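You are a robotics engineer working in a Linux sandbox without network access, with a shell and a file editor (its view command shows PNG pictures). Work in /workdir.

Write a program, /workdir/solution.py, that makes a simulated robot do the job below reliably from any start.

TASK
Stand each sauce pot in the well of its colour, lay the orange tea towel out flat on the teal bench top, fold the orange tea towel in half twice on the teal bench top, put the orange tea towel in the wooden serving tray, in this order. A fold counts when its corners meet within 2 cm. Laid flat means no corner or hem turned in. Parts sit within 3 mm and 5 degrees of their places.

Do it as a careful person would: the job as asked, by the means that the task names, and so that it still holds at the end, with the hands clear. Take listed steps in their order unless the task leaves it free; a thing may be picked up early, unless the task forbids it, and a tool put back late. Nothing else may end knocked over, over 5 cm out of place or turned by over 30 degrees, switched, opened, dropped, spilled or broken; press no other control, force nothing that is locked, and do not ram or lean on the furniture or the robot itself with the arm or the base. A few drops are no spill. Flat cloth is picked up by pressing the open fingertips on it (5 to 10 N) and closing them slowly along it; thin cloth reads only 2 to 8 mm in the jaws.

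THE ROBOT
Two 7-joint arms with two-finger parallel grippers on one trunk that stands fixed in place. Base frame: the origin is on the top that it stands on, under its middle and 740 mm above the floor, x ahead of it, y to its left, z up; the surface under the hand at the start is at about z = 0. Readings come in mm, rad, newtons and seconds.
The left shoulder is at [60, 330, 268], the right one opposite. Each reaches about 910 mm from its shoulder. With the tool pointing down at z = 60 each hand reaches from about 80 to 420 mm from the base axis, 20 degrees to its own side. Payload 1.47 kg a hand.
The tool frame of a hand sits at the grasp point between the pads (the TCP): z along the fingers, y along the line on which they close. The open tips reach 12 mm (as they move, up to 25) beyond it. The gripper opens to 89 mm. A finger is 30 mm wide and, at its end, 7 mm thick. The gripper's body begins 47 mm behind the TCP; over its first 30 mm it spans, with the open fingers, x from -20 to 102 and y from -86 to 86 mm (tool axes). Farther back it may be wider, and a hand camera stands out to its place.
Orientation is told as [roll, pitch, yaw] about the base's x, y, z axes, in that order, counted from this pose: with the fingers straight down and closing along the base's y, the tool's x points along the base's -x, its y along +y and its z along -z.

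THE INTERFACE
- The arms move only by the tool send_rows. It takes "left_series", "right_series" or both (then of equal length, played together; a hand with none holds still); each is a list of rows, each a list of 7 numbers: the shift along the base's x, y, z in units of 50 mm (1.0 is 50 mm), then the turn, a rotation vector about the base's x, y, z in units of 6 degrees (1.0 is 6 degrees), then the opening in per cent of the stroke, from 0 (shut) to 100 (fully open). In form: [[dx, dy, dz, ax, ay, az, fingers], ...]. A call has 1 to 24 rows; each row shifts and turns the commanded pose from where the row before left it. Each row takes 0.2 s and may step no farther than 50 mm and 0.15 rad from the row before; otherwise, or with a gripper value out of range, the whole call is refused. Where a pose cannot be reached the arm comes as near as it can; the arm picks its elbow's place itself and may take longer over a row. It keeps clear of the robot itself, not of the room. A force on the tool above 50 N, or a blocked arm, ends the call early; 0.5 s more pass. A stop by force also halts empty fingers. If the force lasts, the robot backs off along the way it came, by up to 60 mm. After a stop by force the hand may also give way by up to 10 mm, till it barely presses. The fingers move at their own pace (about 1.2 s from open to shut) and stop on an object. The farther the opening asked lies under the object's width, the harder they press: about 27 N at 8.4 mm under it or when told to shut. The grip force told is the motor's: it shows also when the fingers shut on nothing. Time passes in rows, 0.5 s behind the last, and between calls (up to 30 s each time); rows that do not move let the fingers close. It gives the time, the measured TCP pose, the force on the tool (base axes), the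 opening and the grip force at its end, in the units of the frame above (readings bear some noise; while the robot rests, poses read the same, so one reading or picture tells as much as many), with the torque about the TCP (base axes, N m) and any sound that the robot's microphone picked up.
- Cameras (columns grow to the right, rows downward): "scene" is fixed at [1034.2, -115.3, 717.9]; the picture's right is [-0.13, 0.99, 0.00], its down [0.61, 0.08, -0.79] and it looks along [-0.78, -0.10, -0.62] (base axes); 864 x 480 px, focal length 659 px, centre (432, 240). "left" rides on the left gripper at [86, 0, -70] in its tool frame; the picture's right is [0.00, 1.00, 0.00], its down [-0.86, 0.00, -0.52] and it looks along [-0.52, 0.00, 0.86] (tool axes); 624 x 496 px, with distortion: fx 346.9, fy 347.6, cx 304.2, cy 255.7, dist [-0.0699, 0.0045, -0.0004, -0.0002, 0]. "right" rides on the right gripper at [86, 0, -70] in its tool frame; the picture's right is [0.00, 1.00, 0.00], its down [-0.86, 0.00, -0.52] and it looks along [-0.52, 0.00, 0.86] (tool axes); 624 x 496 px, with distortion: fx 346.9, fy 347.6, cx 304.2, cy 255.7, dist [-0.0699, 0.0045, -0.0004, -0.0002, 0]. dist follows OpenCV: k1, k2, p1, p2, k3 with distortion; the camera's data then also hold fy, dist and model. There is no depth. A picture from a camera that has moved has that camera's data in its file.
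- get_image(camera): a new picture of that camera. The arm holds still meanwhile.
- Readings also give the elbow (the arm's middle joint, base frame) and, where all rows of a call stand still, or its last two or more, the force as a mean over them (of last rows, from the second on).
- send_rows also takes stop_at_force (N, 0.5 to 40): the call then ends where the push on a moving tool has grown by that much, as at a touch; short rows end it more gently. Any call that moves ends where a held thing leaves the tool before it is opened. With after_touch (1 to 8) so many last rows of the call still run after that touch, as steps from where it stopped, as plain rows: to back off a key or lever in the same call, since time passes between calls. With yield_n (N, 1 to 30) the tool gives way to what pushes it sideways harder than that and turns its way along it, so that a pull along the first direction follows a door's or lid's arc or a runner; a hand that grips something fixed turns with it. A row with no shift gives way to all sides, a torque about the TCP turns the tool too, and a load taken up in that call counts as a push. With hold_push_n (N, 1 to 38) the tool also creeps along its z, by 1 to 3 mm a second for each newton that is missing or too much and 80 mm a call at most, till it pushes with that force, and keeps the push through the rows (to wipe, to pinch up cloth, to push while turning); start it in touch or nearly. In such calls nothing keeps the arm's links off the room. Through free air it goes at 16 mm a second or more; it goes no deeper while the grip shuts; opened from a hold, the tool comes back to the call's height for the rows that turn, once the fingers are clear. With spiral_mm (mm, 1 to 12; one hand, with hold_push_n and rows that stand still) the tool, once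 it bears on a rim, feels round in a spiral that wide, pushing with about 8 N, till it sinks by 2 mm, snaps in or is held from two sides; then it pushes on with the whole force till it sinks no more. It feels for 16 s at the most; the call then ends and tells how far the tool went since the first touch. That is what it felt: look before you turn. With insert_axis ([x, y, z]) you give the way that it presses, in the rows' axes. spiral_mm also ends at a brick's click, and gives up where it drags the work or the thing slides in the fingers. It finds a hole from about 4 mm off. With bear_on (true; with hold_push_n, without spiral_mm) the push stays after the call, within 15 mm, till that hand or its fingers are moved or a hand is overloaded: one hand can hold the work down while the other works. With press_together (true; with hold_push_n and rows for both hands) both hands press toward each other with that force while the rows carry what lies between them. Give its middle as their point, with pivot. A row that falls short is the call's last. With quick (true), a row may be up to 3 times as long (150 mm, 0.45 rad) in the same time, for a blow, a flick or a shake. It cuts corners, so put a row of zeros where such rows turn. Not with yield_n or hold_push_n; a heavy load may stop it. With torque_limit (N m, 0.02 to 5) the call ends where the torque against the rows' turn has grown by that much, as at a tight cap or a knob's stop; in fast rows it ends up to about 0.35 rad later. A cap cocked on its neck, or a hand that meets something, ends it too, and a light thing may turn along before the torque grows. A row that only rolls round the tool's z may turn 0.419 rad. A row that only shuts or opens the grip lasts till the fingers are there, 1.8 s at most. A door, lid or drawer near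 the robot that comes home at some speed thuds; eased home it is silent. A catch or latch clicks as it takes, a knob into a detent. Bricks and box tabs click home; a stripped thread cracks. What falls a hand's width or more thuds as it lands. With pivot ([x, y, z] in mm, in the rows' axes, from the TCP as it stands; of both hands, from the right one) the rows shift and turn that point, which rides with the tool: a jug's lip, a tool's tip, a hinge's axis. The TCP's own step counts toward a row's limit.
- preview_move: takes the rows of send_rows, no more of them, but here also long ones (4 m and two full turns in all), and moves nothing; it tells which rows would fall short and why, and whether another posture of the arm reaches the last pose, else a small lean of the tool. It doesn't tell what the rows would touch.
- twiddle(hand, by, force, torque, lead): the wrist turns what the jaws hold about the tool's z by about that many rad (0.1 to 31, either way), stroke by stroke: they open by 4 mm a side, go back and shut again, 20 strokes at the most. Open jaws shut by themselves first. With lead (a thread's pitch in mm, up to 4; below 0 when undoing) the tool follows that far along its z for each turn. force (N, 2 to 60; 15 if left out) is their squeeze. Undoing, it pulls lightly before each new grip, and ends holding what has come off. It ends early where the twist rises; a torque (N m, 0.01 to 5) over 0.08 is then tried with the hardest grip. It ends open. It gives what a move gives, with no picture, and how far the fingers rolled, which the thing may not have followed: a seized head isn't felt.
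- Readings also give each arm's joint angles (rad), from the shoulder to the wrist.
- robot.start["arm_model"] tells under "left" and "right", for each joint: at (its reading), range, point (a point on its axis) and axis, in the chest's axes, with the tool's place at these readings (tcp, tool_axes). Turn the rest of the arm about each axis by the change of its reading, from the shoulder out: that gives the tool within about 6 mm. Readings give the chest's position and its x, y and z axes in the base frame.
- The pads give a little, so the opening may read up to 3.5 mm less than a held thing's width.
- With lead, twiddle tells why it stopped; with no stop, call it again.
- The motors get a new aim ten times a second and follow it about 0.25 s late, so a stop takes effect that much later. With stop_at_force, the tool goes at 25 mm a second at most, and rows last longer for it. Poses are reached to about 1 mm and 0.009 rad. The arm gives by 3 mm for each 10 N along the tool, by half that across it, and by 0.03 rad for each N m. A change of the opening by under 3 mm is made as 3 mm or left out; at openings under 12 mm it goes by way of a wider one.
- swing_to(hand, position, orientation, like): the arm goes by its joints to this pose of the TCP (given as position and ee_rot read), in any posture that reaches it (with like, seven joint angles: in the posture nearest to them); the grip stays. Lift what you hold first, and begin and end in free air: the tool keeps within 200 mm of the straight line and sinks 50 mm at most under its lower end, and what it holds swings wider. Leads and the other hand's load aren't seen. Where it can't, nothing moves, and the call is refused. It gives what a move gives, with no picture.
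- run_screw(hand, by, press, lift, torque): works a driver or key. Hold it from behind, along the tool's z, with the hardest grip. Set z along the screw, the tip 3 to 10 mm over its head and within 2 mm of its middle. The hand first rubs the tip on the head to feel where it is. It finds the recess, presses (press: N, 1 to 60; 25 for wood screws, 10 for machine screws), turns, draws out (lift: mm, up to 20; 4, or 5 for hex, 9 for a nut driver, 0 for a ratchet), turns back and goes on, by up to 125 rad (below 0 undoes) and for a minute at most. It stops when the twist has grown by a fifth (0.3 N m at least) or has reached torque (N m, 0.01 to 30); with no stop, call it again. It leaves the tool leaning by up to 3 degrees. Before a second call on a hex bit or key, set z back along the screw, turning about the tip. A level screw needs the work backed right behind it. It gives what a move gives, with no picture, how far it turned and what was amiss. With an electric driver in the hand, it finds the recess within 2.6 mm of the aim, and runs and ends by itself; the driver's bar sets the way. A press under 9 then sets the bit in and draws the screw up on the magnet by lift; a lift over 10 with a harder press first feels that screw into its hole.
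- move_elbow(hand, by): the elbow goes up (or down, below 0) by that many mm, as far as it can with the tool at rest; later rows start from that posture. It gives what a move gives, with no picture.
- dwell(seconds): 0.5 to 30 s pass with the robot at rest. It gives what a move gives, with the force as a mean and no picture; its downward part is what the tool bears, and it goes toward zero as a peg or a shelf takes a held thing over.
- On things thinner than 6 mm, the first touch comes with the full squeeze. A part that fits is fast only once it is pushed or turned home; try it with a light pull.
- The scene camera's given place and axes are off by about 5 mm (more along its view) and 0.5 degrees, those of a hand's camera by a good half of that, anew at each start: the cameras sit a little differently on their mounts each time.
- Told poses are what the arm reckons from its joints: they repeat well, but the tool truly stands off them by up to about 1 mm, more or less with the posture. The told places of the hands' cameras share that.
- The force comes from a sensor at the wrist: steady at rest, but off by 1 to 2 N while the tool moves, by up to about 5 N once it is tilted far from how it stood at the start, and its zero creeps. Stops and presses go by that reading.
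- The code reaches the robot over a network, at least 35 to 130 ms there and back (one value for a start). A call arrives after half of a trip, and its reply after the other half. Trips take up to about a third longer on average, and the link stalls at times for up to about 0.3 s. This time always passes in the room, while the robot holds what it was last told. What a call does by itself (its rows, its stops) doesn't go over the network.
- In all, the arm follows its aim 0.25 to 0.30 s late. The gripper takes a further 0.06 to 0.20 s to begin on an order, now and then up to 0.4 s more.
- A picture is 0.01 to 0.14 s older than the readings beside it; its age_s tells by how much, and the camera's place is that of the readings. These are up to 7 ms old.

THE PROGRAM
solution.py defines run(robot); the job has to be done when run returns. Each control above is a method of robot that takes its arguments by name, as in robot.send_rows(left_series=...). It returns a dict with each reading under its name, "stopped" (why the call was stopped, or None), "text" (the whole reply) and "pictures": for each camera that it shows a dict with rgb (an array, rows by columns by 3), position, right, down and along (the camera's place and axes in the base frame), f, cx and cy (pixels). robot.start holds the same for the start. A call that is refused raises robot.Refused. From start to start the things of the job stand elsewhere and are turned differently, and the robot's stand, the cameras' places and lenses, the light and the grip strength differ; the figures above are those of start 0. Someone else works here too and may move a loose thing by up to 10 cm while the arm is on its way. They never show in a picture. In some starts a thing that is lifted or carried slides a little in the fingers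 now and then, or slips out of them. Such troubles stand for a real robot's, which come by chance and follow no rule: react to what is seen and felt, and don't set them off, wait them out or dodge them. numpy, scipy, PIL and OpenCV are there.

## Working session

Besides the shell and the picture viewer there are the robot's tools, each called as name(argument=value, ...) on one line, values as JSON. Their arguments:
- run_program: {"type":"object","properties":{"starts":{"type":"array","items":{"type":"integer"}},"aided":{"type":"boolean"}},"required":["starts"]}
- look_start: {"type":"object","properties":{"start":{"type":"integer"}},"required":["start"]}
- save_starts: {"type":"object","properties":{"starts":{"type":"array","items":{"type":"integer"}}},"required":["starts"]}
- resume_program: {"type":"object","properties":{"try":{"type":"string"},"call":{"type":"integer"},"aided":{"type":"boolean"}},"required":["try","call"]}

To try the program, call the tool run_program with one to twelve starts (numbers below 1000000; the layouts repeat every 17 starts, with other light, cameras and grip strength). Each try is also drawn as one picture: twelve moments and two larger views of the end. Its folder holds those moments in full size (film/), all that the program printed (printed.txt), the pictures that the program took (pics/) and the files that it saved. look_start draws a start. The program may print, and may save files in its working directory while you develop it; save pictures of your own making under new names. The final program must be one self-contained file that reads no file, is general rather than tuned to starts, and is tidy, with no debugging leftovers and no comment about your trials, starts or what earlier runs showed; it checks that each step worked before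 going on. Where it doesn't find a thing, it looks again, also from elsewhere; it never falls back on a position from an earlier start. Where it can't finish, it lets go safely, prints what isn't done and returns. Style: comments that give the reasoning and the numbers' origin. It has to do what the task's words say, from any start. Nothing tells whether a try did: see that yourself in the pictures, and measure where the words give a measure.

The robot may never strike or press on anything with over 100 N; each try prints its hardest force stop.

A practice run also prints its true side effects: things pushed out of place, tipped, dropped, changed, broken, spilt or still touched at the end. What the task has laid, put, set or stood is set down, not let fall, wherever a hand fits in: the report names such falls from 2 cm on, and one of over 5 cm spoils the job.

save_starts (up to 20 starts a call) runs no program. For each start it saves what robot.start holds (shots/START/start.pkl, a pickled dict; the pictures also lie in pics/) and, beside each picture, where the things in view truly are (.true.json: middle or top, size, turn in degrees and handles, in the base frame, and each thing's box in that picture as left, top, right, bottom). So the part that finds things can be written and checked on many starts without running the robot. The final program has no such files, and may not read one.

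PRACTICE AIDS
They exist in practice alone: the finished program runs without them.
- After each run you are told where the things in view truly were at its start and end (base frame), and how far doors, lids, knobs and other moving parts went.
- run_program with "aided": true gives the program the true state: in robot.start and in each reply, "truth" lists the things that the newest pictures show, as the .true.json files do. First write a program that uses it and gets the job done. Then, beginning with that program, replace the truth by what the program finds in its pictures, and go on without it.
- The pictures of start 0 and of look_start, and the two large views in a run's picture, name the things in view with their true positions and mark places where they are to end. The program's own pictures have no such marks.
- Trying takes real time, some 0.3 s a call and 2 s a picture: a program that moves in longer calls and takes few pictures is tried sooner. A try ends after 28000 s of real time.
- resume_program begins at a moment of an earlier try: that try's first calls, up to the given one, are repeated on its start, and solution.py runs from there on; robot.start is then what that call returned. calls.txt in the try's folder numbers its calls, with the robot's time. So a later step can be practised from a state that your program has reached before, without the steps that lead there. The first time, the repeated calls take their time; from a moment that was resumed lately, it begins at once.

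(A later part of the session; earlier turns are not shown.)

```bash
cd /workdir/dev; cat p1t_see.py p2_room.py
```

```text
# --------------------------------------------------------- finding the towel

# Measured in pictures of the towel lying flat: its sides, and how far inside a long and
# a short hem a pale stripe runs.
LONG, SHORT = 400.0, 280.0
STRIPE_IN, STRIPE_PITCH = (19.5, 39.0), 39.0

# The sides point away from the corner; the cloth lies anticlockwise from the first.
Corner = namedtuple("Corner", "place sides angle crooked")
Hem = namedtuple("Hem", "marks first last score")   # the axes there: along it, and inward
Tip = namedtuple("Tip", "place spot plain")


def disc(radius):
    return cv2.getStructuringElement(cv2.MORPH_ELLIPSE, (2 * radius + 1,) * 2)


def line_through(points):
    """A point on the best line, and its direction from the first point to the last."""
    way = np.linalg.svd(points - points.mean(axis=0))[2][0]
    return points.mean(axis=0), way * np.sign(way @ (points[-1] - points[0]))


def crossing(p, a, q, b):
    return p + a * np.linalg.lstsq(np.c_[a, -b], q - p, rcond=None)[0][0]


def find_heap(views, bench, tray):
    """The crumpled towel as two posts to keep off, a wide low and a narrow high one."""
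    grid = Grid(bench.min(axis=0), bench.max(axis=0), 4.0)
    orange = (grid.share(views, "orange", 25.0) > 0.3) & (depth_in(tray.footprint, grid.xy) < -10)
    points = outline(ndimage.binary_opening(ndimage.binary_closing(orange, iterations=3), iterations=2))
    if len(points) < 40:
        return []
    middle, radius = cv2.minEnclosingCircle(grid.place(points[:, ::-1]).astype(np.float32))
    return [(*middle, 0.9 * radius, 0, 40), (*middle, 0.5 * radius, 0, 90)]


class Outline:
    """The towel's outline on the level z, within the polygon `region`, from one picture:
    a point every 2 mm, anticlockwise. `free` tells where bare bench shows just outside
    it, so that it is the cloth's edge there and not that of something hiding the cloth.
    Wood is close to the towel's colour: all that `tray` hides is left out, and without a
    tray to leave out, the towel is taken to lie on wood and only its orange counts."""

    def __init__(self, view, region, tray, z=2.0):
        self.view, self.region, self.z = view, region, z
        grid = Grid(region.min(axis=0), region.max(axis=0), 1.5)
        allowed = depth_in(region, grid.xy) > 0
        if tray is not None:
            foot, eye = tray.footprint, view.origin
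            tops = eye[:2] + (foot - eye[:2]) * (eye[2] - z) / (eye[2] - WALL_Z)
            allowed &= depth_in(cv2.convexHull(np.r_[foot, tops].astype(np.float32))[:, 0], grid.xy) < -6
        orange, cloth = (((view.sample(view.mask[m], at(grid.xy, z)) > 0.5) & allowed).astype(np.uint8)
                         for m in ("orange", "cloth"))
        orange = cv2.morphologyEx(orange, cv2.MORPH_OPEN, np.ones((2, 2), np.uint8)) & orange
        mask = cv2.morphologyEx(orange, cv2.MORPH_CLOSE, disc(6))
        if tray is not None:
            # The pale stripes count only beside orange: the arms have nearly their colour.
            cloth &= depth_in(region, grid.xy) > 10   # and so has the floor
            mask = cv2.morphologyEx(mask | cloth & cv2.dilate(orange, disc(9)), cv2.MORPH_CLOSE, disc(2))
        border = outline(cv2.morphologyEx(mask, cv2.MORPH_OPEN, disc(2)))
        self.found = len(border) > 60
        if not self.found:
            return
        self.cells = grid.xy[cv2.fillPoly(np.zeros_like(mask), [border], 1) > 0]
        self.share = len(self.cells) * grid.cell ** 2 / (LONG * SHORT)   # of the flat towel's area
        self.middle = self.cells.mean(axis=0)
        points = ndimage.gaussian_filter1d(grid.place(border[:, ::-1]), 1.0, axis=0, mode="wrap")
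        if cv2.contourArea(points.astype(np.float32), oriented=True) < 0:
            points = points[::-1]
        run = np.cumsum(np.linalg.norm(points - np.roll(points, 1, axis=0), axis=1))
        even = np.arange(0.0, run[-1], 2.0)
        points = np.stack([np.interp(even, run, c, period=run[-1]) for c in points.T], axis=1)
        along = np.roll(points, -2, axis=0) - np.roll(points, 2, axis=0)
        self.outward = -left_of(along) / np.maximum(np.linalg.norm(along, axis=1, keepdims=True), 1e-6)
        self.points = points + grid.cell / 2 * self.outward   # the border ran through the cells' middles
        teal = view.sample(view.mask["teal"], at(self.points + 6 * self.outward, z))
        self.free = ndimage.uniform_filter1d(teal, 7, mode="wrap") > 0.35

    def nearest(self, place):
        return int(np.linalg.norm(self.points - place, axis=1).argmin())

    def depth(self, place):
        """How far a place lies inside the outline; below 0 outside."""
        return cv2.pointPolygonTest(self.points.astype(np.float32), tuple(map(float, place)), True)

    def stretch(self, i, first, last):
        """The outline from `first` to `last` mm past its point i; before it below 0."""
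        return self.points[(i + np.linspace(first / 2, last / 2, 24).round().astype(int)) % len(self.points)]

    @cached_property
    def corners(self):
        """Where the outline turns outward by 35 degrees or more within 30 mm either way."""
        points, count = self.points, len(self.points)
        ahead, behind = (np.roll(points, k, axis=0) - points for k in (-15, 15))
        angles = np.degrees(np.arctan2(*behind.T[::-1]) - np.arctan2(*ahead.T[::-1])) % 360
        sharpest = ndimage.minimum_filter1d(angles, 25, mode="wrap")
        corners = []
        for i in np.nonzero((angles == sharpest) & (angles < 145))[0]:
            if self.free[(i + np.arange(-18, 19)) % count].mean() < 0.85:
                continue
            parts = self.stretch(i, 6, 52), self.stretch(i, -6, -52)
            (p, a), (q, b) = map(line_through, parts)
            meet = crossing(p, a, q, b)
            crooked = float(np.std(parts[0] @ left_of(a)) + np.std(parts[1] @ left_of(b)))
            corners.append(Corner(meet if dist(meet, points[i]) < 12 else points[i], (a, b),
                                  (heading(b) - heading(a)) % 360, crooked))
        return corners

    @cached_property
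    def box(self):
        """The tightest rectangle round it: middle, direction of the long side, size."""
        middle, size, yaw = cv2.minAreaRect(self.points.astype(np.float32))
        return np.array(middle), yaw + 90 * (size[0] < size[1]), np.array(sorted(size, reverse=True))

    @cached_property
    def frame(self):
        """That rectangle's corners, anticlockwise; the first two share a long side."""
        return rectangle(*self.box)

    @cached_property
    def spans(self):
        """The cloth's length and its width, each on seven lines spread over the rectangle."""
        middle, yaw, size = self.box
        local = (self.points - middle) @ direction([yaw, yaw + 90]).T
        return np.array([[np.ptp(local[np.abs(local[:, 1 - k] - line) < 2.5, k])
                          for line in np.linspace(-1, 1, 7) * max(size[1 - k] / 2 - 25, 0)] for k in (0, 1)])

    @cached_property
    def cuts(self):
        """How much of each corner is missing: how far the cloth stays from where its two
        sides would meet. Unlike the rectangle's corner, that holds for skewed cloth too."""
        cuts = []
        for i in map(self.nearest, self.frame):
            meet = crossing(*line_through(self.stretch(i, 35, 110)), *line_through(self.stretch(i, -35, -110)))
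            cuts.append(dist(meet, self.points[self.nearest(meet)]))
        return np.array(cuts)

    def axis(self, toward):
        """The direction of its length that points more or less that way."""
        return direction(self.box[1]) * np.copysign(1.0, direction(self.box[1]) @ toward)

    def end(self, way):
        """The middle of the side of its rectangle that faces `way`, on the cloth's edge."""
        middle = self.box[0]
        near = np.abs((self.points - middle) @ left_of(way)) < 15
        return middle + ((self.points[near] - middle) @ way).max() * way

    def hem_share(self, a, b, stripe_in):
        """How much of the outline from a anticlockwise to b is a true hem and not a fold,
        told by the pale stripe that runs `stripe_in` mm inside a hem."""
        i = self.nearest(a)
        part = self.stretch(i, 20, 2 * ((self.nearest(b) - i) % len(self.points)) - 20)
        inside = part[:, None] + np.outer(stripe_in + np.array([-2.5, 0, 2.5]), left_of(unit(b - a)))
        orange = self.view.sample(self.view.mask["orange"], at(inside, self.z))
        return float((orange.min(axis=1) < 0.3).mean())

    def weave(self, origin, along, inward, turns, span, cell):
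        """Fits the stripes of flat cloth in a patch beside a hem. The patch's `cell` is
        given along the hem and inward, from a corner or a stripe's end at `origin`. It may
        shift by `span` mm and turn. Returns the correlation, the origin and the turn."""
        u, v = Grid(*np.transpose(cell), 3.0).xy.reshape(-1, 2).T
        near = np.minimum(*(np.abs(x % STRIPE_PITCH - STRIPE_PITCH / 2) for x in (u + STRIPE_PITCH / 2, v)))
        stripes = (9.0 - near).clip(0, 6)   # 12 mm wide, and blurred
        stripes = unit(stripes - stripes.mean())
        shifts = Grid((-span, -span), (span + 1, span + 1), 2.0).xy.reshape(-1, 2)
        fits = []
        for turn in turns:
            axes = np.array([along, inward]) @ direction([turn, turn + 90])
            pale = self.view.sample(self.view.pale, at(origin + shifts[:, None] + np.c_[u, v] @ axes, self.z)).clip(0.5, 0.9)
            pale -= pale.mean(axis=1, keepdims=True)
            scores = pale @ stripes / (np.linalg.norm(pale, axis=1) + 0.2)
            fits.append((float(scores.max()), origin + shifts[scores.argmax()], axes))
        return max(fits, key=lambda f: f[0])

    def face(self):
        """How well the stripes of one flat piece cover its rectangle, counted from a corner."""
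        frame, cell = self.frame, [(10, side - 20) for side in self.box[2]]
        return max(self.weave(frame[k], unit(frame[k ^ 1] - frame[k]), unit(frame[3 - k] - frame[k]), (-2, 0, 2), 10, cell)[0]
                   for k in range(4))

    @cached_property
    def hems(self):
        """The long hems that start at a true corner, told from a fold's corner by the
        stripes, each followed from stripe to stripe as far as it lies flat and uncovered."""
        hems = []
        for corner in self.corners:
            a, b = corner.sides
            middle = heading(unit(a) + unit(b))
            fits = [self.weave(corner.place, *direction([middle - s, middle + s]), range(-15, 16, 5), 6, ((13, 62), (9, 50)))
                    for s in (45, -45)]
            score, origin, axes = max(fits, key=lambda f: f[0])
            if score < 0.72 or abs(corner.angle - 90) > 30:
                continue
            marks, first = [origin, origin + STRIPE_PITCH * axes[0]], axes
            while len(marks) < 10:
                fit, place, turned = self.weave(marks[-1] + STRIPE_PITCH * axes[0], *axes, (-6, -3, 0, 3, 6), 4, ((-26, 20), (8, 38)))
                # Where the stripes run on beyond it, the line is no hem.
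                if fit < 0.75 or self.weave(place, *turned, (0,), 0, ((-26, 20), (-38, -8)))[0] > 0.7:
                    break
                marks.append(place)
                axes = turned
            hems.append(Hem(np.array(marks), first, axes, score))
        return hems

    def tip(self, way, near=None):
        """The end that lies farthest along `way`, of those within 60 mm of `near` if that
        is given: its place, the middle of the cloth 28 mm in from it, and whether it is
        in plain view."""
        astray = 0 if near is None else np.linalg.norm(self.points - near, axis=1) > 60
        i = (self.points @ way - 1e4 * astray).argmax()
        ring = self.cells[np.abs(np.linalg.norm(self.cells - self.points[i], axis=1) - 28) < 6]
        plain = self.free[(i + np.arange(-10, 11)) % len(self.free)].mean() > 0.6
        return Tip(self.points[i], ring.mean(axis=0) if len(ring) else self.middle, plain)

    def bench_edge(self, guess):
        """The x of the bench's front edge beside the towel, or the guess if it does not show.
        The bench's side is teal too, so the camera must not have been beyond the edge."""
        grid = Grid((guess - 25, self.middle[1] - 160), (guess + 25, self.middle[1] + 160), 1.0)
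        teal, orange = (self.view.sample(self.view.mask[m], at(grid.xy, 0.0)) for m in ("teal", "orange"))
        shown = self.view.sample(np.ones(self.view.rgb.shape[:2]), at(grid.xy, 0.0)).min(axis=0) > 0.9
        bare = shown & (teal[:8].min(axis=0) > 0.5) & (teal[-8:].max(axis=0) < 0.5) & (orange.max(axis=0) < 0.5)
        if bare.sum() < 40 or self.view.origin[0] > guess - 10:
            return guess
        return grid.xy[0, 0, 0] - 0.5 + float(np.median(teal[:, bare].sum(axis=0)))

    def still_fits(self, view):
        """Whether a later picture agrees with this outline to 10 mm, as far as it shows it. Seen
        aslant, cloth that stands up to 25 mm high covers some bench beyond its outline."""
        keep = self.free & (depth_in(self.region, self.points) > 20)
        inner, outer = (self.points[keep] + d * self.outward[keep] for d in (-12, 8))
        cloth, bench = view.mask["orange"], view.mask["teal"]
        agree = view.sample(cloth, at(inner, self.z)).sum() + view.sample(bench, at(outer, 0.0)).sum()
        differ = (view.sample(bench, at(inner, self.z)).sum()
                  + np.min([view.sample(cloth, at(outer, z)) for z in (0.0, 25.0)], axis=0).sum())
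        return differ < 0.15 * agree + 5


# ------------------------------------------------- keeping clear of the room

# The fence stands about 205 mm behind the origin. Poses are chosen so that an upright
# elbow stays before the first x; no move is made that takes it past the second.
REAR_PLANNED, REAR_NEVER = -135.0, -180.0


def tip_length(gap):
    """How far the fingertips reach beyond the TCP. The fingers swing on 55 mm links:
    12 mm when open and at most 25, as the interface says."""
    return np.sqrt(55.0 ** 2 - (35.5 - (STROKE - gap) / 2) ** 2) - 30.0


def elbow_rear(x, sideways):
    """The rearmost x of the elbow's housing, which reaches 60 mm round the joint and
    120 mm along its axis; `sideways` is that axis' x."""
    return x - 60.0 - 60.0 * np.abs(sideways)


def hand_points(gap):
    """Points on the outside of the hand, in its tool frame."""
    tip, half = tip_length(gap), gap / 2
    blocks = [((-15, 0, 15), (half, half + 8), (tip, tip - 20)),       # pads
              ((-15, 15), (half + 20,), (tip - 42,)),                  # finger roots
              ((-20, 20), (half + 42,), (-47, -77)),                   # knuckles
              ((70, 86, 102), (0, 20), (-47, -90)),                    # camera
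              ((-38, 38), (0, 55), (-80, -150)),                       # body
              ((-70,), (20,), (-85, -130)),                            # box on its back
              ((-45, 45), (25,), (-200, -260)), ((0,), (50,), (-200, -260))]   # wrist
    points = np.array([p for block in blocks for p in itertools.product(*block)], float)
    return np.r_[points, points * [1, -1, 1]]


class Room(Arms):
    """The arms together with what is known of the bench and the things on it."""

    def __init__(self, robot):
        super().__init__(robot)
        self.bench, self.tray, self.heap = None, None, []
        self.pots = {}                                        # colour: (place, height of its foot)
        self.load = dict.fromkeys(HANDS, np.zeros((0, 3)))    # a held pot, in the tool frame

    def posts(self, without=()):
        """Upright cylinders to keep off, as rows of x, y, radius, bottom, top."""
        posts = [(0, 0, 52, 0, 60), (20, 0, 40, 55, 112), (-70, 0, 40, 55, 112),
                 (-15, 0, 28, 0, 900)]                        # the mast between the arms
        for x, y, _ in self.shoulder.values():
            posts += [(x, y, 64, 0, 14), (x, y, 48, 0, 200), (x, y, 78, 190, 330)]
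        posts += [(*place, POT_RADIUS, 0, foot + POT_HEIGHT)
                  for colour, (place, foot) in self.pots.items() if colour not in without]
        return np.array(posts + ([] if "towel" in without else self.heap), float)

    def room_at(self, points, without=()):
        """The least distance from the points to the posts and the tray."""
        posts, z = self.posts(without), points[:, 2:]
        aside = np.linalg.norm(points[:, None, :2] - posts[:, :2], axis=2) - posts[:, 2]
        room = np.max([aside, z - posts[:, 4], posts[:, 3] - z], axis=0).min()
        for shape, top in ((self.tray.footprint, RIM_Z), (self.tray.box, WALL_Z)) if self.tray else ():
            room = min(room, np.maximum(-depth_in(shape, points), z[:, 0] - top).min())
        return float(room)

    def clearance(self, pose, gap, without=()):
        return self.room_at(pose.p + hand_points(gap) @ pose.axes.T, without)

    def wrist(self, hand, pose):
        """The wrist joint as seen from the shoulder. It lies 247 mm behind the TCP and
        76 mm to the side, in the upright plane of the arm (arm_model)."""
        along = pose.axes[:, 2]
        flange = pose.p - 247.0 * along - self.shoulder[hand]
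        return flange + 76.0 * unit(np.cross(np.cross(UP, flange), along))

    def stretch(self, hand, pose):
        return float(np.linalg.norm(self.wrist(hand, pose)))

    def rear(self, hand, pose):
        """How far back the elbow reaches when it stands over the line from shoulder to
        wrist; the upper arm is 298 mm long and the forearm 351 mm (arm_model)."""
        wrist = self.wrist(hand, pose)
        span, level = np.linalg.norm(wrist), np.linalg.norm(wrist[:2])
        opened = np.arccos(np.clip((298.0 ** 2 + span ** 2 - 351.0 ** 2) / (2 * 298.0 * span), -1, 1))
        out = 298.0 * np.cos(np.arctan2(wrist[2], level) + opened)
        return elbow_rear(self.shoulder[hand][0] + out * wrist[0] / level, wrist[1] / level)

    def in_reach(self, hand, pose, far=628.0):
        """The arm spans 134 to 648 mm. Folded up, or with its wrist over its own foot, it
        pushes its elbow back toward the fence. The robot keeps a wrist 180 mm from the
        other arm's shoulder."""
        wrist = self.wrist(hand, pose)
        return (160 < np.linalg.norm(wrist) < far and wrist[:2] @ direction(self.bearing(hand, pose.p)) > 60
                and abs(self.twist(hand, pose)) < 155 and self.rear(hand, pose) > REAR_PLANNED
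                and dist((pose.p - 200 * pose.axes[:, 2])[:2], self.shoulder[other(hand)][:2]) > 190)

    def route(self, hand, start, goal, z=0.0, near=190.0):
        """Way points on an arc round the hand's own shoulder, at the height z or more:
        a straight line might pass too near the arm's foot."""
        ends = [np.array([dist(p.p[:2], self.shoulder[hand][:2]), self.bearing(hand, p.p),
                          self.twist(hand, p), max(p.p[2], z), *p.lean]) for p in (start, goal)]
        legs = max(1 if near < 200 else 2, int(np.ceil(abs(ends[1][1] - ends[0][1]) / 28.0)))
        way = []
        for k in range(legs + 1):
            radius, bearing, twist, height, *lean = ends[0] + (ends[1] - ends[0]) * k / legs
            radius = max(radius, near) if 0 < k < legs else radius
            place = self.shoulder[hand][:2] + radius * direction(bearing)
            way.append(Pose(at(place, height), bearing + 180 + twist, lean))
        return way[0 if start.p[2] < z - 3 else 1:] + ([goal] if goal.p[2] < z else [])

    def along(self, hand, start, way):
        """Poses every 30 mm or 15 degrees along the way points."""
        poses = []
        for a, b in zip([start] + way, way):
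            a, b = self.unwound(hand, a), self.unwound(hand, b)
            count = int(max(dist(a.p, b.p) / 30, abs(a.yaw - b.yaw) / 15)) + 2
            poses += [a.toward(b, s) for s in np.linspace(0, 1, count)[1:]]
        return poses

    def clear_route(self, hand, start, goal, gap, load, without=()):
        """The lowest route on which the hand, and the tool-frame points of its `load`,
        keep 12 mm off everything, or as much as they have at its ends; else None."""
        points = np.r_[hand_points(gap), load]

        def room(pose):
            return self.room_at(pose.p + points @ pose.axes.T, without)

        need = min(12.0, room(start) - 1, room(goal) - 1)
        back = min(REAR_PLANNED, self.rear(hand, start), self.rear(hand, goal)) - 12

        def clear(first, way):
            return all(room(p) > need and self.rear(hand, p) > back for p in self.along(hand, first, way))

        def arc(first, last):
            shapes = itertools.product((0.0, 115.0, 150.0, 190.0, 260.0, 330.0), (190.0, 280.0, 380.0))
            ways = (self.route(hand, first, last, z, near) for z, near in shapes)
            return next((way for way in ways if clear(first, way)), None)

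        def way_out(pose):
            """Between the mast and an arm's foot no arc may fit; a straight line leads out forward."""
            changes = itertools.product((160, 80), (0, 70, -70), (110, 40), (0, 40, -40), (0.0, 0.5, 1.0))
            exits = (Pose(pose.p + shift, pose.yaw + turn, part * pose.lean) for *shift, turn, part in changes)
            return next((p for p in exits if self.in_reach(hand, p) and clear(pose, [p])), pose) if pose.p[0] < 150 else pose

        way = arc(start, goal)
        if way is None and min(start.p[0], goal.p[0]) < 150:
            first, last = way_out(start), way_out(goal)
            way = arc(first, last)
            way = way and [first] + way + [goal]
        return way

    def foresee(self, hand, joints, poses):
        """For the arm following the poses from these joints: how far back its elbow
        reaches at each, and a cost that is under 1.5 where the elbow stays upright, off
        the fence and every joint off its stop."""
        chain = self.chain[hand]
        track = chain.follow(joints, poses)
        points, axes = (np.array(part) for part in zip(*(chain.state(q)[:2] for q in track)))
        rear = elbow_rear(points[:, 3, 0], axes[:, 3, 0])
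        elbow, wrist = (points[:, k, :2] - points[0, 0, :2] for k in (3, 5))
        aside = (elbow * left_of(wrist)).sum(axis=1) / np.linalg.norm(wrist, axis=1)
        spare = np.minimum(track - chain.range[:, 0], chain.range[:, 1] - track).min(axis=1)
        cost = ((np.maximum(REAR_PLANNED - rear, 0) / 15) ** 2 + (aside / 100) ** 2
                + (track[:, 2] / 1.2) ** 2 + (np.maximum(0.15 - spare, 0) / 0.06) ** 2)
        return rear, float(cost.max())

    def prepare(self, hand, way):
        """Where the hand is in free air, swivels the elbow to the posture from which the
        arm follows the way best. Returns the cost that is left."""
        here = self.pose(hand)
        poses = self.along(hand, here, way)
        body = here.p + np.r_[hand_points(self.gap[hand]), self.load[hand]] @ here.axes.T
        room = min(self.room_at(body), body[:, 2].min(), 50.0)
        for _ in range(3):
            cost = self.foresee(hand, self.joints(hand), poses)[1]
            if cost < 1.5 or room < 20:
                break
            options = [(self.foresee(hand, q, poses)[1], q) for q in self.chain[hand].swivels(self.joints(hand), room / 2)]
            least, like = min(options, key=lambda o: o[0], default=(cost, None))
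            if least > cost - 0.6 or not self.swing(hand, here, like):
                break
            LOG("   swivel", hand, cost, least, self.off(hand, here))
            cost = least
        return cost

    def move(self, paths, step=48.0, **options):
        for hand, path in paths.items():
            poses = self.along(hand, self.pose(hand), [path] if isinstance(path, Pose) else list(path))
            rear = self.foresee(hand, self.joints(hand), poses)[0]
            if rear.min() < min(REAR_NEVER, rear[0] - 3):
                LOG("   FENCE", hand, rear[0], rear.min(), poses[0].p, poses[-1].p)
                return "the elbow would meet the fence"
        return super().move(paths, step, **options)

    def travel(self, hand, goal, step=48.0, without=()):
        """Takes the hand to the goal if there is a way; tells whether it got there. A way
        that no one posture serves is taken leg by leg."""
        if self.off(hand, goal) < 2:
            return True
        way = self.clear_route(hand, self.pose(hand), goal, self.gap[hand], self.load[hand], without)
        if way is None:
            return False
        legs = [way] if self.prepare(hand, way) < 2.5 else [[pose] for pose in way]
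        for leg in legs:
            if len(legs) > 1:
                self.prepare(hand, leg)
            if not self.reaches({hand: leg}) or self.move({hand: leg}, step):
                return False
        return self.off(hand, goal) < 8

    def rest_pose(self, hand):
        """High up on the hand's own side, out of the other hand's way and view."""
        bearing = 48.0 * np.sign(self.shoulder[hand][1])
        return Pose(at(self.shoulder[hand][:2] + 400 * direction(bearing), 380), bearing + 180)

    def park(self, hand):
        goal = self.rest_pose(hand)
        if self.off(hand, goal) > 15 and not self.travel(hand, goal):
            here = self.pose(hand)
            self.move({hand: here.moved(-80 * here.axes[:, 2])})
            self.swing(hand, goal)

    def viewpoint(self, hand, target, distance, twist, lean=0.0):
        """A pose whose camera has the target at that distance, 18 degrees off the
        fingers' direction: in the upper part of the picture, clear of the fingers."""
        pose = Pose(np.zeros(3), self.bearing(hand, target) + 180 + twist, (lean, 0))
        sight = np.array([86.0, 0, -70]) + distance * np.array([-0.31, 0, 0.95])
        return pose.to(target - pose.axes @ sight)

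    def look_at(self, hand, target, distance, twists=(0, 50, -50, 100, -100), leans=(0, 20, -20, -40)):
        """A picture of the target from the first viewpoint that the hand can take."""
        self.park(other(hand))
        self.gap[hand] = STROKE
        for lean, twist in itertools.product(leans, twists):
            pose = self.viewpoint(hand, target, distance, twist, lean)
            if (self.in_reach(hand, pose) and self.clearance(pose, self.gap[hand]) > 10
                    and self.travel(hand, pose)):
                return self.look(hand)
        return None

    def nearer_hand(self, place):
        return min(HANDS, key=lambda h: dist(place[:2], self.shoulder[h][:2]))


def other(hand):
    return HANDS[1 - HANDS.index(hand)]
```

```bash
cd /workdir/dev; cat p3_pots.py
```

```text
# --------------------------------------------------------------- the survey

SURE = 0.8   # pots score 0.85 or more, other patches 0.72 or less


class Survey(Room):
    """Finds the bench and the things on it, and how the hands' cameras are mounted."""

    def __init__(self, robot):
        super().__init__(robot)
        self.well_colours = None
        self.doubted = set()   # the colours of pots that may have toppled

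    @property
    def wells(self):
        return dict(zip(self.well_colours, self.tray.wells))

    def stands(self, colour):
        return colour in self.pots and dist(self.pots[colour][0], self.wells[colour]) < 5

    def set_tray(self, tray):
        """The pots that stand in their wells go where the tray goes."""
        standing = [c for c in COLOURS if self.well_colours and self.stands(c)]
        self.tray = tray
        self.pots.update({c: (self.wells[c], FLOOR_Z) for c in standing})

    def overviews(self, back=False):
        """Pictures of the whole bench from 500 mm up, each hand sweeping its half;
        with `back`, from other places, which show what lies behind the arms' feet."""
        stations = ([(400, 50, 175, 14), (400, 330, 180, 14), (410, 400, 180, -12), (330, 570, 195, 14)] if not back else
                    [(260, 70, 150, 0), (470, 200, 180, -10), (140, 640, 235, 0)])
        views = []
        self.gap = dict.fromkeys(HANDS, STROKE)
        for pair in zip(stations, stations[::-1]):
            goals = {h: Pose((x, side * y, 430), side * yaw, (lean, 0))
                     for h, side, (x, y, yaw, lean) in zip(HANDS, (1, -1), pair)}
            ways = {h: self.route(h, self.pose(h), goals[h]) for h in HANDS}
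            for hand in HANDS:
                self.prepare(hand, ways[hand])
            self.move(ways)
            views += [self.look(h) for h in HANDS]
        return views

    def survey(self):
        """Looks for everything afresh; where something is missing, from other places too."""
        if self.bench is None:
            # The arms may start with the wrist near its stop, so they first swing to a
            # plain posture, the one farther out first so that the other finds room.
            for hand in sorted(HANDS, key=lambda h: -self.pose(h).p[1] * self.shoulder[h][1]):
                self.swing(hand, Pose((400, self.shoulder[hand][1], 430), 180, (14, 0)))
        else:
            for hand in sorted(HANDS, key=lambda h: self.pose(h).p[1] * self.shoulder[h][1]):
                self.park(hand)
        views, tray = [], None
        for back in (False, True):
            views += self.overviews(back)
            bench = find_bench(views) if self.bench is None else self.bench
            tray = None if bench is None else find_tray(views, bench)
            if tray is None:
                continue
            # This search is good to 8 mm; a closer measure within that still holds.
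            if self.tray is None or np.abs(tray.footprint - self.tray.footprint).max() > 12:
                self.set_tray(tray)
            self.bench = bench
            self.heap = find_heap(views, bench, self.tray)
            self.note_pots(views)
            if self.heap and len(self.pots) == len(COLOURS):
                break
        LOG("survey", self.now["time"], self.bench, tray and (tray.middle, tray.yaw), self.heap, list(self.pots.items()))
        if tray is None:
            raise GiveUp("the tray was not found")

    def bench_places(self, step):
        places = Grid(self.bench.min(axis=0), self.bench.max(axis=0), step).xy.reshape(-1, 2)
        return places[depth_in(self.bench, places) > 0]

    def note_pots(self, views):
        places = self.bench_places(4.0)
        in_tray = depth_in(self.tray.footprint, places) > 0
        for colour in COLOURS:
            if self.well_colours and self.stands(colour):
                continue
            self.pots.pop(colour, None)
            for region, foot in ((places[~in_tray], 0.0), (places[in_tray], FLOOR_Z)):
                found = [f for f in (find_pot(v, colour, region, foot) for v in views) if f[0] > SURE]
                if found and colour not in self.pots:
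                    best = max(found, key=lambda f: f[0])[1]
                    self.pots[colour] = np.median([p for _, p in found if dist(p, best) < 20], axis=0), foot
            if self.well_colours and colour not in self.pots:
                grid = Grid(self.bench.min(axis=0), self.bench.max(axis=0), 4.0)
                patch = ndimage.uniform_filter(grid.share(views, colour, POT_RADIUS) * self.only_pot(colour, grid.xy), 7)
                if patch.max() > 0.25:
                    self.note_pot(colour, grid.place(np.unravel_index(patch.argmax(), patch.shape)))
                    self.doubted.add(colour)

    def note_pot(self, colour, place):
        self.pots[colour] = place, FLOOR_Z * (depth_in(self.tray.footprint, place) > 0)

    def only_pot(self, colour, places):
        """Where this colour can only be its pot's: off its well, the other pots' labels and
        the robot's white feet."""
        posts = self.posts((colour, "towel"))
        posts = np.r_[posts[posts[:, 3] == 0, :3], [(*self.wells[colour], RIM_RADIUS + 2)]]
        aside = np.linalg.norm(places[..., None, :] - posts[:, :2], axis=-1) - posts[:, 2]
        return (aside.min(axis=-1) > 4) & (depth_in(self.bench, places) > 0)

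    def shape_in(self, view, colour):
        return view and pot_shape(view, colour, *self.pots[colour], lambda places: self.only_pot(colour, places))

    def inspect(self, colour):
        """Looks straight down on a pot till two looks agree, since it may still be rolling.
        Returns the direction of its lid if it lies, else None."""
        for hand in sorted(HANDS, key=lambda h: abs(dist(self.pots[colour][0], self.shoulder[h][:2]) - 330)):
            for _ in range(4):
                old = self.pots[colour][0]
                shape = self.shape_in(self.look_at(hand, at(old, POT_RADIUS), 220, leans=(-18, 0, -40, 20)), colour)
                LOG("inspect", colour, hand, old, shape, TRUE(self, colour), self.now["time"])
                if not shape:
                    break
                self.note_pot(colour, shape[0])
                if dist(shape[0], old) < 3:
                    return shape[1]
        return None

    def sightings(self, hand, target, find):
        """What `find` makes of up to three close pictures, the hand turned three ways."""
        sides = [(-80, -55, -110), (0, 25, -25), (80, 55, 110)]
        if self.twist(hand, self.pose(hand)) > 0:
            sides.reverse()
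        views = (self.look_at(hand, target, 235, twists) for twists in sides)
        found = [(view, find(view)) for view in views if view is not None]
        return [(view, places) for view, places in found if places is not None]

    def calibrate_on_wells(self, hand):
        """Finds this hand's camera mount, and with it the wells to half a millimetre."""
        def rims(view):
            places, scores = find_rims(view, self.tray)
            return places if scores.min() > 0.05 else None

        seen = self.sightings(hand, at(self.tray.wells.mean(axis=0), RIM_Z), rims)
        if len(seen) < 2:
            return False
        mount, x, misfit = fit_mount(seen, RIM_Z, lambda x: Tray(x[:2], x[2]).wells,
                                     np.r_[self.tray.middle, self.tray.yaw])
        LOG("mount wells", hand, len(seen), mount, misfit)
        if misfit > 1.5:
            return False
        self.mount[hand], self.tray = mount, Tray(x[:2], x[2])
        votes = sum(rim_votes(*sighting) for sighting in seen)
        self.well_colours = [COLOURS[k] for k in optimize.linear_sum_assignment(-votes)[1]]
        return True

    def calibrate_on_pot(self, hand, colour):
        old, foot = self.pots[colour]

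        def lid(view):
            score, place = find_pot(view, colour, square(old, 20), foot)
            return place[None] if score > SURE else None

        seen = self.sightings(hand, at(old, foot + POT_HEIGHT), lid)
        if len(seen) < 2:
            return False
        mount, place, misfit = fit_mount(seen, foot + POT_HEIGHT, lambda x: x[None], old)
        LOG("mount pot", hand, len(seen), mount, misfit)
        if misfit > 1.5:
            return False
        self.mount[hand], self.pots[colour] = mount, (place, foot)
        return True

    def calibrate(self):
        """The wells are the best marks; a hand that is too far from them uses a pot."""
        first = self.nearer_hand(self.tray.wells.mean(axis=0))
        for _ in range(3):
            if self.calibrate_on_wells(first):
                break
            self.survey()
        else:
            raise GiveUp("the wells were not found")
        hand = other(first)
        foot = self.shoulder[hand][:2]
        if dist(self.tray.wells.mean(axis=0), foot) > 620 or not self.calibrate_on_wells(hand):
            handy = sorted(self.pots, key=lambda c: abs(dist(self.pots[c][0], foot) - 380))
            any(self.calibrate_on_pot(hand, colour) for colour in handy[:2])


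# ------------------------------------------------------------------ the pots

POT_GAP, RELEASE_GAP = 56.0, 45.0   # 10 mm a side to take a pot, 5 mm to let it go
GRASP_Z = 46.0                      # the pads' middle over the pot's foot: above the tray's wall


def pot_pose(place, foot, yaw, lean):
    """The hand round a pot; the pads' middle lies 10 mm beyond the TCP. The hand leans
    only about the line on which it closes, so the pads stay upright."""
    pose = Pose(np.zeros(3), yaw, (lean, 0))
    return pose.to(at(place, foot + GRASP_Z) - 10 * pose.axes[:, 2])


def lying_pose(place, foot, lid, turn, lean):
    """The hand round a lying pot, turned so far from its lid's direction: across it at the
    same spot as on a standing one, or over its ends. With the pads' middle 23 mm up,
    the tips' corners stay 3 mm off the bench."""
    pose = Pose(np.zeros(3), lid + turn, (lean, 0))
    along = 0.0 if turn % 180 else GRASP_Z - POT_HEIGHT / 2
    return pose.to(at(place + along * direction(lid), foot + 23) - 10 * pose.axes[:, 2])


def pot_points(lean):
    """The foot of a held pot, in the tool frame."""
    pose = pot_pose(np.zeros(2), 0.0, 0.0, lean)
    return (at(POT_RADIUS * direction(np.arange(0.0, 360.0, 45.0)), 0.0) - pose.p) @ pose.axes


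class PotJob(Survey):
    """Stands the pots in their wells."""

    def __init__(self, robot):
        super().__init__(robot)
        self.failed = []   # (colour, hand, lean) with which the arm did not get through

    def strain(self, hand, colour, pose, gap):
        """The cost of having the hand round the pot in this pose; infinite if it cannot be."""
        above = self.approach(pose)
        if not (self.in_reach(hand, pose) and self.in_reach(hand, above)):
            return np.inf
        room = min(self.clearance(p, gap, (colour, "towel")) for p in (pose, pose.toward(above, 0.5), above))
        # The robot lets a hand near the other arm's foot or behind the mast only in some postures.
        cramped = (max(0.0, 200 - dist(pose.p[:2], self.shoulder[other(hand)][:2]))
                   + max(0.0, 130 - pose.p[0]) * (pose.p[1] * self.shoulder[hand][1] < 0)) / 12
        return abs(self.twist(hand, pose)) / 60 + 25 / min(room, 25) + cramped if room > 3 else np.inf

    def holds(self, hand, colour, place, foot, lean, gap):
        """The best ways, with their costs, to have the hand round the pot standing at this place."""
        poses = [pot_pose(place, foot, self.bearing(hand, place) + 180 + twist, lean) for twist in range(-150, 151, 10)]
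        options = sorted(((self.strain(hand, colour, pose, gap), pose) for pose in poses), key=lambda o: o[0])
        return [option for option in options[:8:3] if option[0] < np.inf]

    @staticmethod
    def approach(pose):
        return pose.moved(-75 * pose.axes[:, 2])

    def plan(self, colour, place, foot):
        """Finds a hand and its poses to take the pot from where it stands to the place."""
        plans = []
        for hand, lean in itertools.product(HANDS, (0, 15, -15, 30, -30, 42, -42)):
            takes = self.holds(hand, colour, *self.pots[colour], lean, POT_GAP)
            sets = self.holds(hand, colour, place, foot, lean, RELEASE_GAP) if takes else []
            cost = abs(lean) / 8 + 10 * self.failed.count((colour, hand, lean))
            plans += [(cost + a + b + max(self.stretch(hand, p) for p in (take, put)) / 300, hand, take, put)
                      for a, take in takes for b, put in sets]
        for _, hand, take, put in sorted(plans, key=lambda p: p[0])[:40]:
            if (self.clear_route(hand, self.pose(hand), self.approach(take), POT_GAP, self.load[hand])
                    and self.clear_route(hand, take.moved(25 * UP), put.moved(30 * UP), 35,
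                                         pot_points(take.lean[0]), (colour,))):
                return hand, take, put
        return None

    def free_spots(self, colour, hand):
        """Some spots for a pot, on its way to its well, where this hand has room all round."""
        start, well = self.pots[colour][0], self.wells[colour]
        spots = [p for p in self.bench_places(30.0)
                 if 270 < dist(p, self.shoulder[hand][:2]) < 540 and dist(p, start) > 60 and p[0] > 170
                 and depth_in(self.bench, p) > 70 and self.room_at(at(p, 10)[None], (colour,)) > 55]
        return sorted(spots, key=lambda p: dist(p, start) + 0.5 * dist(p, well))[:80:8]

    def relay_plan(self, colour):
        """Where no one grip serves both ends, the pot first goes to a free spot from which
        the hand nearer the well can take it with any lean."""
        for spot in self.free_spots(colour, self.nearer_hand(self.wells[colour])):
            plan = self.plan(colour, spot, 0.0)
            if plan:
                return plan
        raise GiveUp("no way was found to reach the %s pot" % colour)

    def raising_plan(self, colour, lid):
        """A lying pot is taken with the fingers leaning toward its foot, and a quarter turn
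        about the line on which they close stands it up. The camera allows 42 degrees of
        lean its way and the box on the hand's back 65. Where there is no room for such a
        grip, the pot is first laid on a free spot, its lid toward the shoulder."""
        raising = [(0, -50, 40), (180, 25, -65), (180, 34, -56)]
        shifting = [(turn, lean, None) for lean in (0, -15, 15, -30, 30) for turn in (0, 180, 90, 270)]
        hands = sorted(HANDS, key=lambda h: dist(self.pots[colour][0], self.shoulder[h][:2]))
        for (turn, lean, raised), hand in itertools.product(raising + shifting, hands):
            take, gap = lying_pose(*self.pots[colour], lid, turn, lean), 80.0 if turn % 180 else POT_GAP
            if (colour, hand, lean) in self.failed or self.strain(hand, colour, take, gap) > 12:
                continue
            for spot in self.free_spots(colour, hand):
                if raised:
                    puts = self.holds(hand, colour, spot, 0.0, raised, RELEASE_GAP)
                else:
                    poses = [lying_pose(spot, 0.0, self.bearing(hand, spot) + 180 + k, turn, lean) for k in (0, 45, -45)]
                    puts = [(self.strain(hand, colour, pose, gap), pose) for pose in poses]
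                for cost, put in puts:
                    if cost < 4 and self.clearance(put, gap) > 10:
                        return hand, take, put, gap
        raise GiveUp("no way was found to stand the %s pot up" % colour)

    def has_pot(self, hand):
        """Gripped across or by its ends; the pads give a little."""
        return self.gap[hand] == 0 and min(abs(self.opening(hand) + 1 - w) for w in (2 * POT_RADIUS, POT_HEIGHT)) < 4.5

    def fail(self, colour, hand, pose):
        self.failed.append((colour, hand, pose.lean[0]))
        self.doubted.add(colour)

    def hover(self, colour, hand, take, gap):
        """Takes the open hand to just before the pot. Returns a picture from there, since
        the pot may have been moved meanwhile, or None."""
        self.park(other(hand))
        self.gap[hand] = gap
        if self.travel(hand, self.approach(take)):
            return self.look(hand)
        self.fail(colour, hand, take)
        self.park(hand)
        return None

    def grasp(self, colour, hand, take, **options):
        """Grips the pot from there and lifts it a little; tells whether the hand has it."""
        gap, way = self.gap[hand], [take.moved(-45 * take.axes[:, 2]), take]
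        known = self.pots.pop(colour)
        self.prepare(hand, way + [take.moved(75 * UP)])
        if not self.reaches({hand: way}):
            self.pots[colour] = known
            self.failed.append((colour, hand, take.lean[0]))
            return False
        if not self.move({hand: way}, 25.0, **options):
            self.settle(hand, take)
            self.grip({hand: 0.0})
            if self.has_pot(hand):
                self.move({hand: take.moved(25 * UP)}, 25.0)
                return True
        self.fail(colour, hand, take)
        self.let_go(hand, gap)
        return False

    def take_pot(self, colour, hand, take):
        """Returns the pose in which the standing pot was gripped, or None."""
        view = self.hover(colour, hand, take, POT_GAP)
        if view is None:
            return None
        old, foot = self.pots[colour]
        # Before an arm's white foot, only the sides of the white pot stand out.
        for span, enough in ((130, SURE), (8, 0.25)):
            score, place = find_pot(view, colour, square(old, span), foot)
            LOG("take", colour, hand, score, place, old, TRUE(self, colour))
            if score > enough:
                break
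        else:
            self.fail(colour, hand, take)
            del self.pots[colour]
            return None
        self.pots[colour] = place, foot
        take = pot_pose(place, foot, take.yaw, take.lean[0])
        if dist(place, old) > 15:
            self.doubted.add(colour)
        elif self.grasp(colour, hand, take):
            self.load[hand] = pot_points(take.lean[0])
            return take
        return None

    def raise_pot(self, colour, lid):
        hand, take, put, gap = self.raising_plan(colour, lid)
        LOG("raise", colour, hand, take.p, take.yaw, take.lean[0], put.p, put.yaw, put.lean[0], gap, self.now["time"])
        view = self.hover(colour, hand, take, gap)
        shape = self.shape_in(view, colour)
        if view is None or shape and dist(shape[0], self.pots[colour][0]) > 8:
            return
        if self.grasp(colour, hand, take, stop_at_force=15.0):
            self.move({hand: take.moved(70 * UP)}, 25.0)
            self.load[hand] = pot_points(put.lean[0]) if put.lean[0] != take.lean[0] else self.load[hand]
            if self.set_down(colour, hand, put, gap):
                self.failed.clear()
            else:
                self.give_back(colour, hand, take, gap)

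    def let_go(self, hand, gap=RELEASE_GAP):
        self.grip({hand: gap})
        self.load[hand] = np.zeros((0, 3))
        self.move({hand: self.approach(self.pose(hand))}, 30.0)

    def carry(self, hand, goal):
        return self.travel(hand, goal, 35.0) and self.has_pot(hand)

    def lower(self, hand, goal):
        """Lowers the held pot till it bears; tells how far above the goal the hand is then.
        Brushing a well's wall stays under 10 N."""
        self.move({hand: goal.moved(-1.5 * UP)}, 5.0, stop_at_force=10.0)
        LOG("lowered", self.pose(hand).p - goal.p, self.force(hand), bool(self.now["stopped"]))
        return self.pose(hand).p[2] - goal.p[2]

    def set_down(self, colour, hand, put, gap=RELEASE_GAP):
        """Sets the held pot on the bench or on the tray's floor and lets it go; tells
        whether it got there."""
        if not self.carry(hand, put.moved(20 * UP)):
            return False
        self.lower(hand, put)
        self.note_pot(colour, (put.p + 10 * put.axes[:, 2])[:2])
        self.let_go(hand, gap)
        return True

    def give_back(self, colour, hand, origin, gap=RELEASE_GAP):
        """After a carry that failed: the way was blocked, the tray has moved or the pot has
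        slipped out. If the hand still has it, it goes back to where it was taken."""
        self.fail(colour, hand, origin)
        if not (self.has_pot(hand) and self.set_down(colour, hand, origin, gap)):
            if self.has_pot(hand):
                raise GiveUp("the arm is held up with the %s pot" % colour)
            self.let_go(hand)
        self.survey()

    def sight_well(self, colour, hand, put):
        """Holds the pot so that the camera sees the well just past it, 12 degrees off the
        fingers' direction. Returns the well's place and how far the pot has slid, or None."""
        well = self.wells[colour]
        hovers = []
        for turn, depth, aside in itertools.product((0, 45, -45, 90, -90), (190.0, 225.0, 260.0), (0.21, 0.1)):
            hover = Pose(put.p, put.yaw + turn, put.lean)
            hover = hover.to(at(well, RIM_Z) - hover.axes @ (86 - aside * depth, 0, depth - 70))
            if hover.p[2] > 138 and self.in_reach(hand, hover):
                hovers.append(hover)
        for hover in hovers[:10:3]:
            if self.carry(hand, hover):
                break
            if not self.has_pot(hand):
                return None
        else:
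            LOG("no hover")
            return (well, 0.0) if self.carry(hand, put.moved(70 * UP)) else None
        view, pose = self.look(hand), self.pose(hand)
        rim, score = climb(lambda p: rim_score(view, p), well, 9.0)
        pads = pose.p + 10 * pose.axes[:, 2]
        drop = pot_drop(view, pads[:2], pads[2] - GRASP_Z)
        LOG("rim", colour, rim - well, score, rim_votes(view, rim[None])[0], "drop", drop, pads - (0, 0, 16), TRUE(self, colour))
        if score < 0.05 or COLOURS[rim_votes(view, rim[None]).argmax()] != colour:
            return None
        self.set_tray(Tray(self.tray.middle + rim - well, self.tray.yaw))
        return rim, drop

    def insert(self, colour, hand, put):
        """Takes the held pot into its well; tells whether it stands there."""
        for _ in range(3):
            sighted = self.sight_well(colour, hand, put)
            if sighted is None:
                return False
            well, drop = sighted
            goal = pot_pose(well, FLOOR_Z, put.yaw, put.lean[0])
            over = goal.moved((24 + drop) * UP)
            way = [goal.moved((70 + drop) * UP), over]
            self.prepare(hand, way + [goal, self.approach(goal)])
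            if not self.reaches({hand: way + [goal]}) or self.move({hand: way}, 25.0):
                return False
            self.settle(hand, over)
            # The well is 18 mm deep, so a pot that bears within 8 mm of the floor is in it.
            # One that has slid down in the fingers bears sooner: there the wall is felt for.
            seated = self.lower(hand, goal) <= 8
            if not seated and self.has_pot(hand):
                self.send({hand: [[0.0] * 7] * 4}, hold_push_n=8.0, spiral_mm=5.0, insert_axis=[0, 0, -1])
                high = self.pose(hand).p[2] - goal.p[2]
                seated = high <= 8 or high - drop <= 8 and "two sides" in self.now["text"]
                LOG("spiral", high, self.now["text"][:200])
            if seated and self.has_pot(hand):
                self.let_go(hand)
                self.pots[colour] = well, FLOOR_Z
                return True
            self.move({hand: self.pose(hand).moved(70 * UP)}, 25.0)
        return False

    def move_pot(self, colour):
        """One step toward the well: upright, to a spot from where it can be reached, or into it."""
        lid = self.inspect(colour) if colour in self.doubted else None
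        if lid is not None:
            self.raise_pot(colour, lid)
            return
        plan = self.plan(colour, self.wells[colour], FLOOR_Z)
        hand, take, put = plan or self.relay_plan(colour)
        LOG("plan" if plan else "relay", colour, hand, take.p, take.yaw, take.lean[0], put.p, put.yaw, self.now["time"])
        origin = self.take_pot(colour, hand, take)
        if origin and not (self.insert if plan else self.set_down)(colour, hand, put):
            self.give_back(colour, hand, origin)

    def check_pots(self):
        """Whether the four lids show in a row at the wells' pitch, which also tells where the
        tray is now. If they do not, even after a survey, the strays are forgotten."""
        for again in (False, True):
            if again:
                self.survey()
            row_middle = self.tray.wells.mean(axis=0)
            view = self.look_at(self.nearer_hand(row_middle), at(row_middle, FLOOR_Z + POT_HEIGHT), 260 + 40 * again)
            found = {c: find_pot(view, c, square(well, 22), FLOOR_Z) for c, well in self.wells.items() if view}
            LOG("check", [(score, place is not None and place - self.wells[c]) for c, (score, place) in found.items()])
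            places = {c: place for c, (score, place) in found.items() if score > 0.5}
            if len(places) == len(COLOURS):
                tray = tray_from_rims(np.array(list(places.values())))
                if max(map(dist, tray.wells, places.values())) < 4:
                    self.set_tray(tray)
                    return True
        for colour, well in self.wells.items():
            if colour not in places or dist(places[colour], well) > 10:
                del self.pots[colour]
        return False

    def stand_pots(self):
        for _ in range(30):   # eight moves at the most if all goes well
            if all(map(self.stands, COLOURS)) and self.check_pots():
                return
            if len(self.pots) < len(COLOURS):
                self.survey()
            todo = [c for c in self.pots if not self.stands(c)]
            if todo:
                # A pot that may have toppled is in the others' way. A well near an arm's foot
                # needs a leaning hand, so it is filled while its neighbours are empty.
                self.move_pot(min(todo, key=lambda c: (c not in self.doubted, min(dist(self.wells[c], s[:2]) for s in self.shoulder.values()))))
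            elif len(self.pots) < len(COLOURS):
                break
        raise GiveUp("not in their wells: " + ", ".join(c for c in COLOURS if not self.stands(c)))
```

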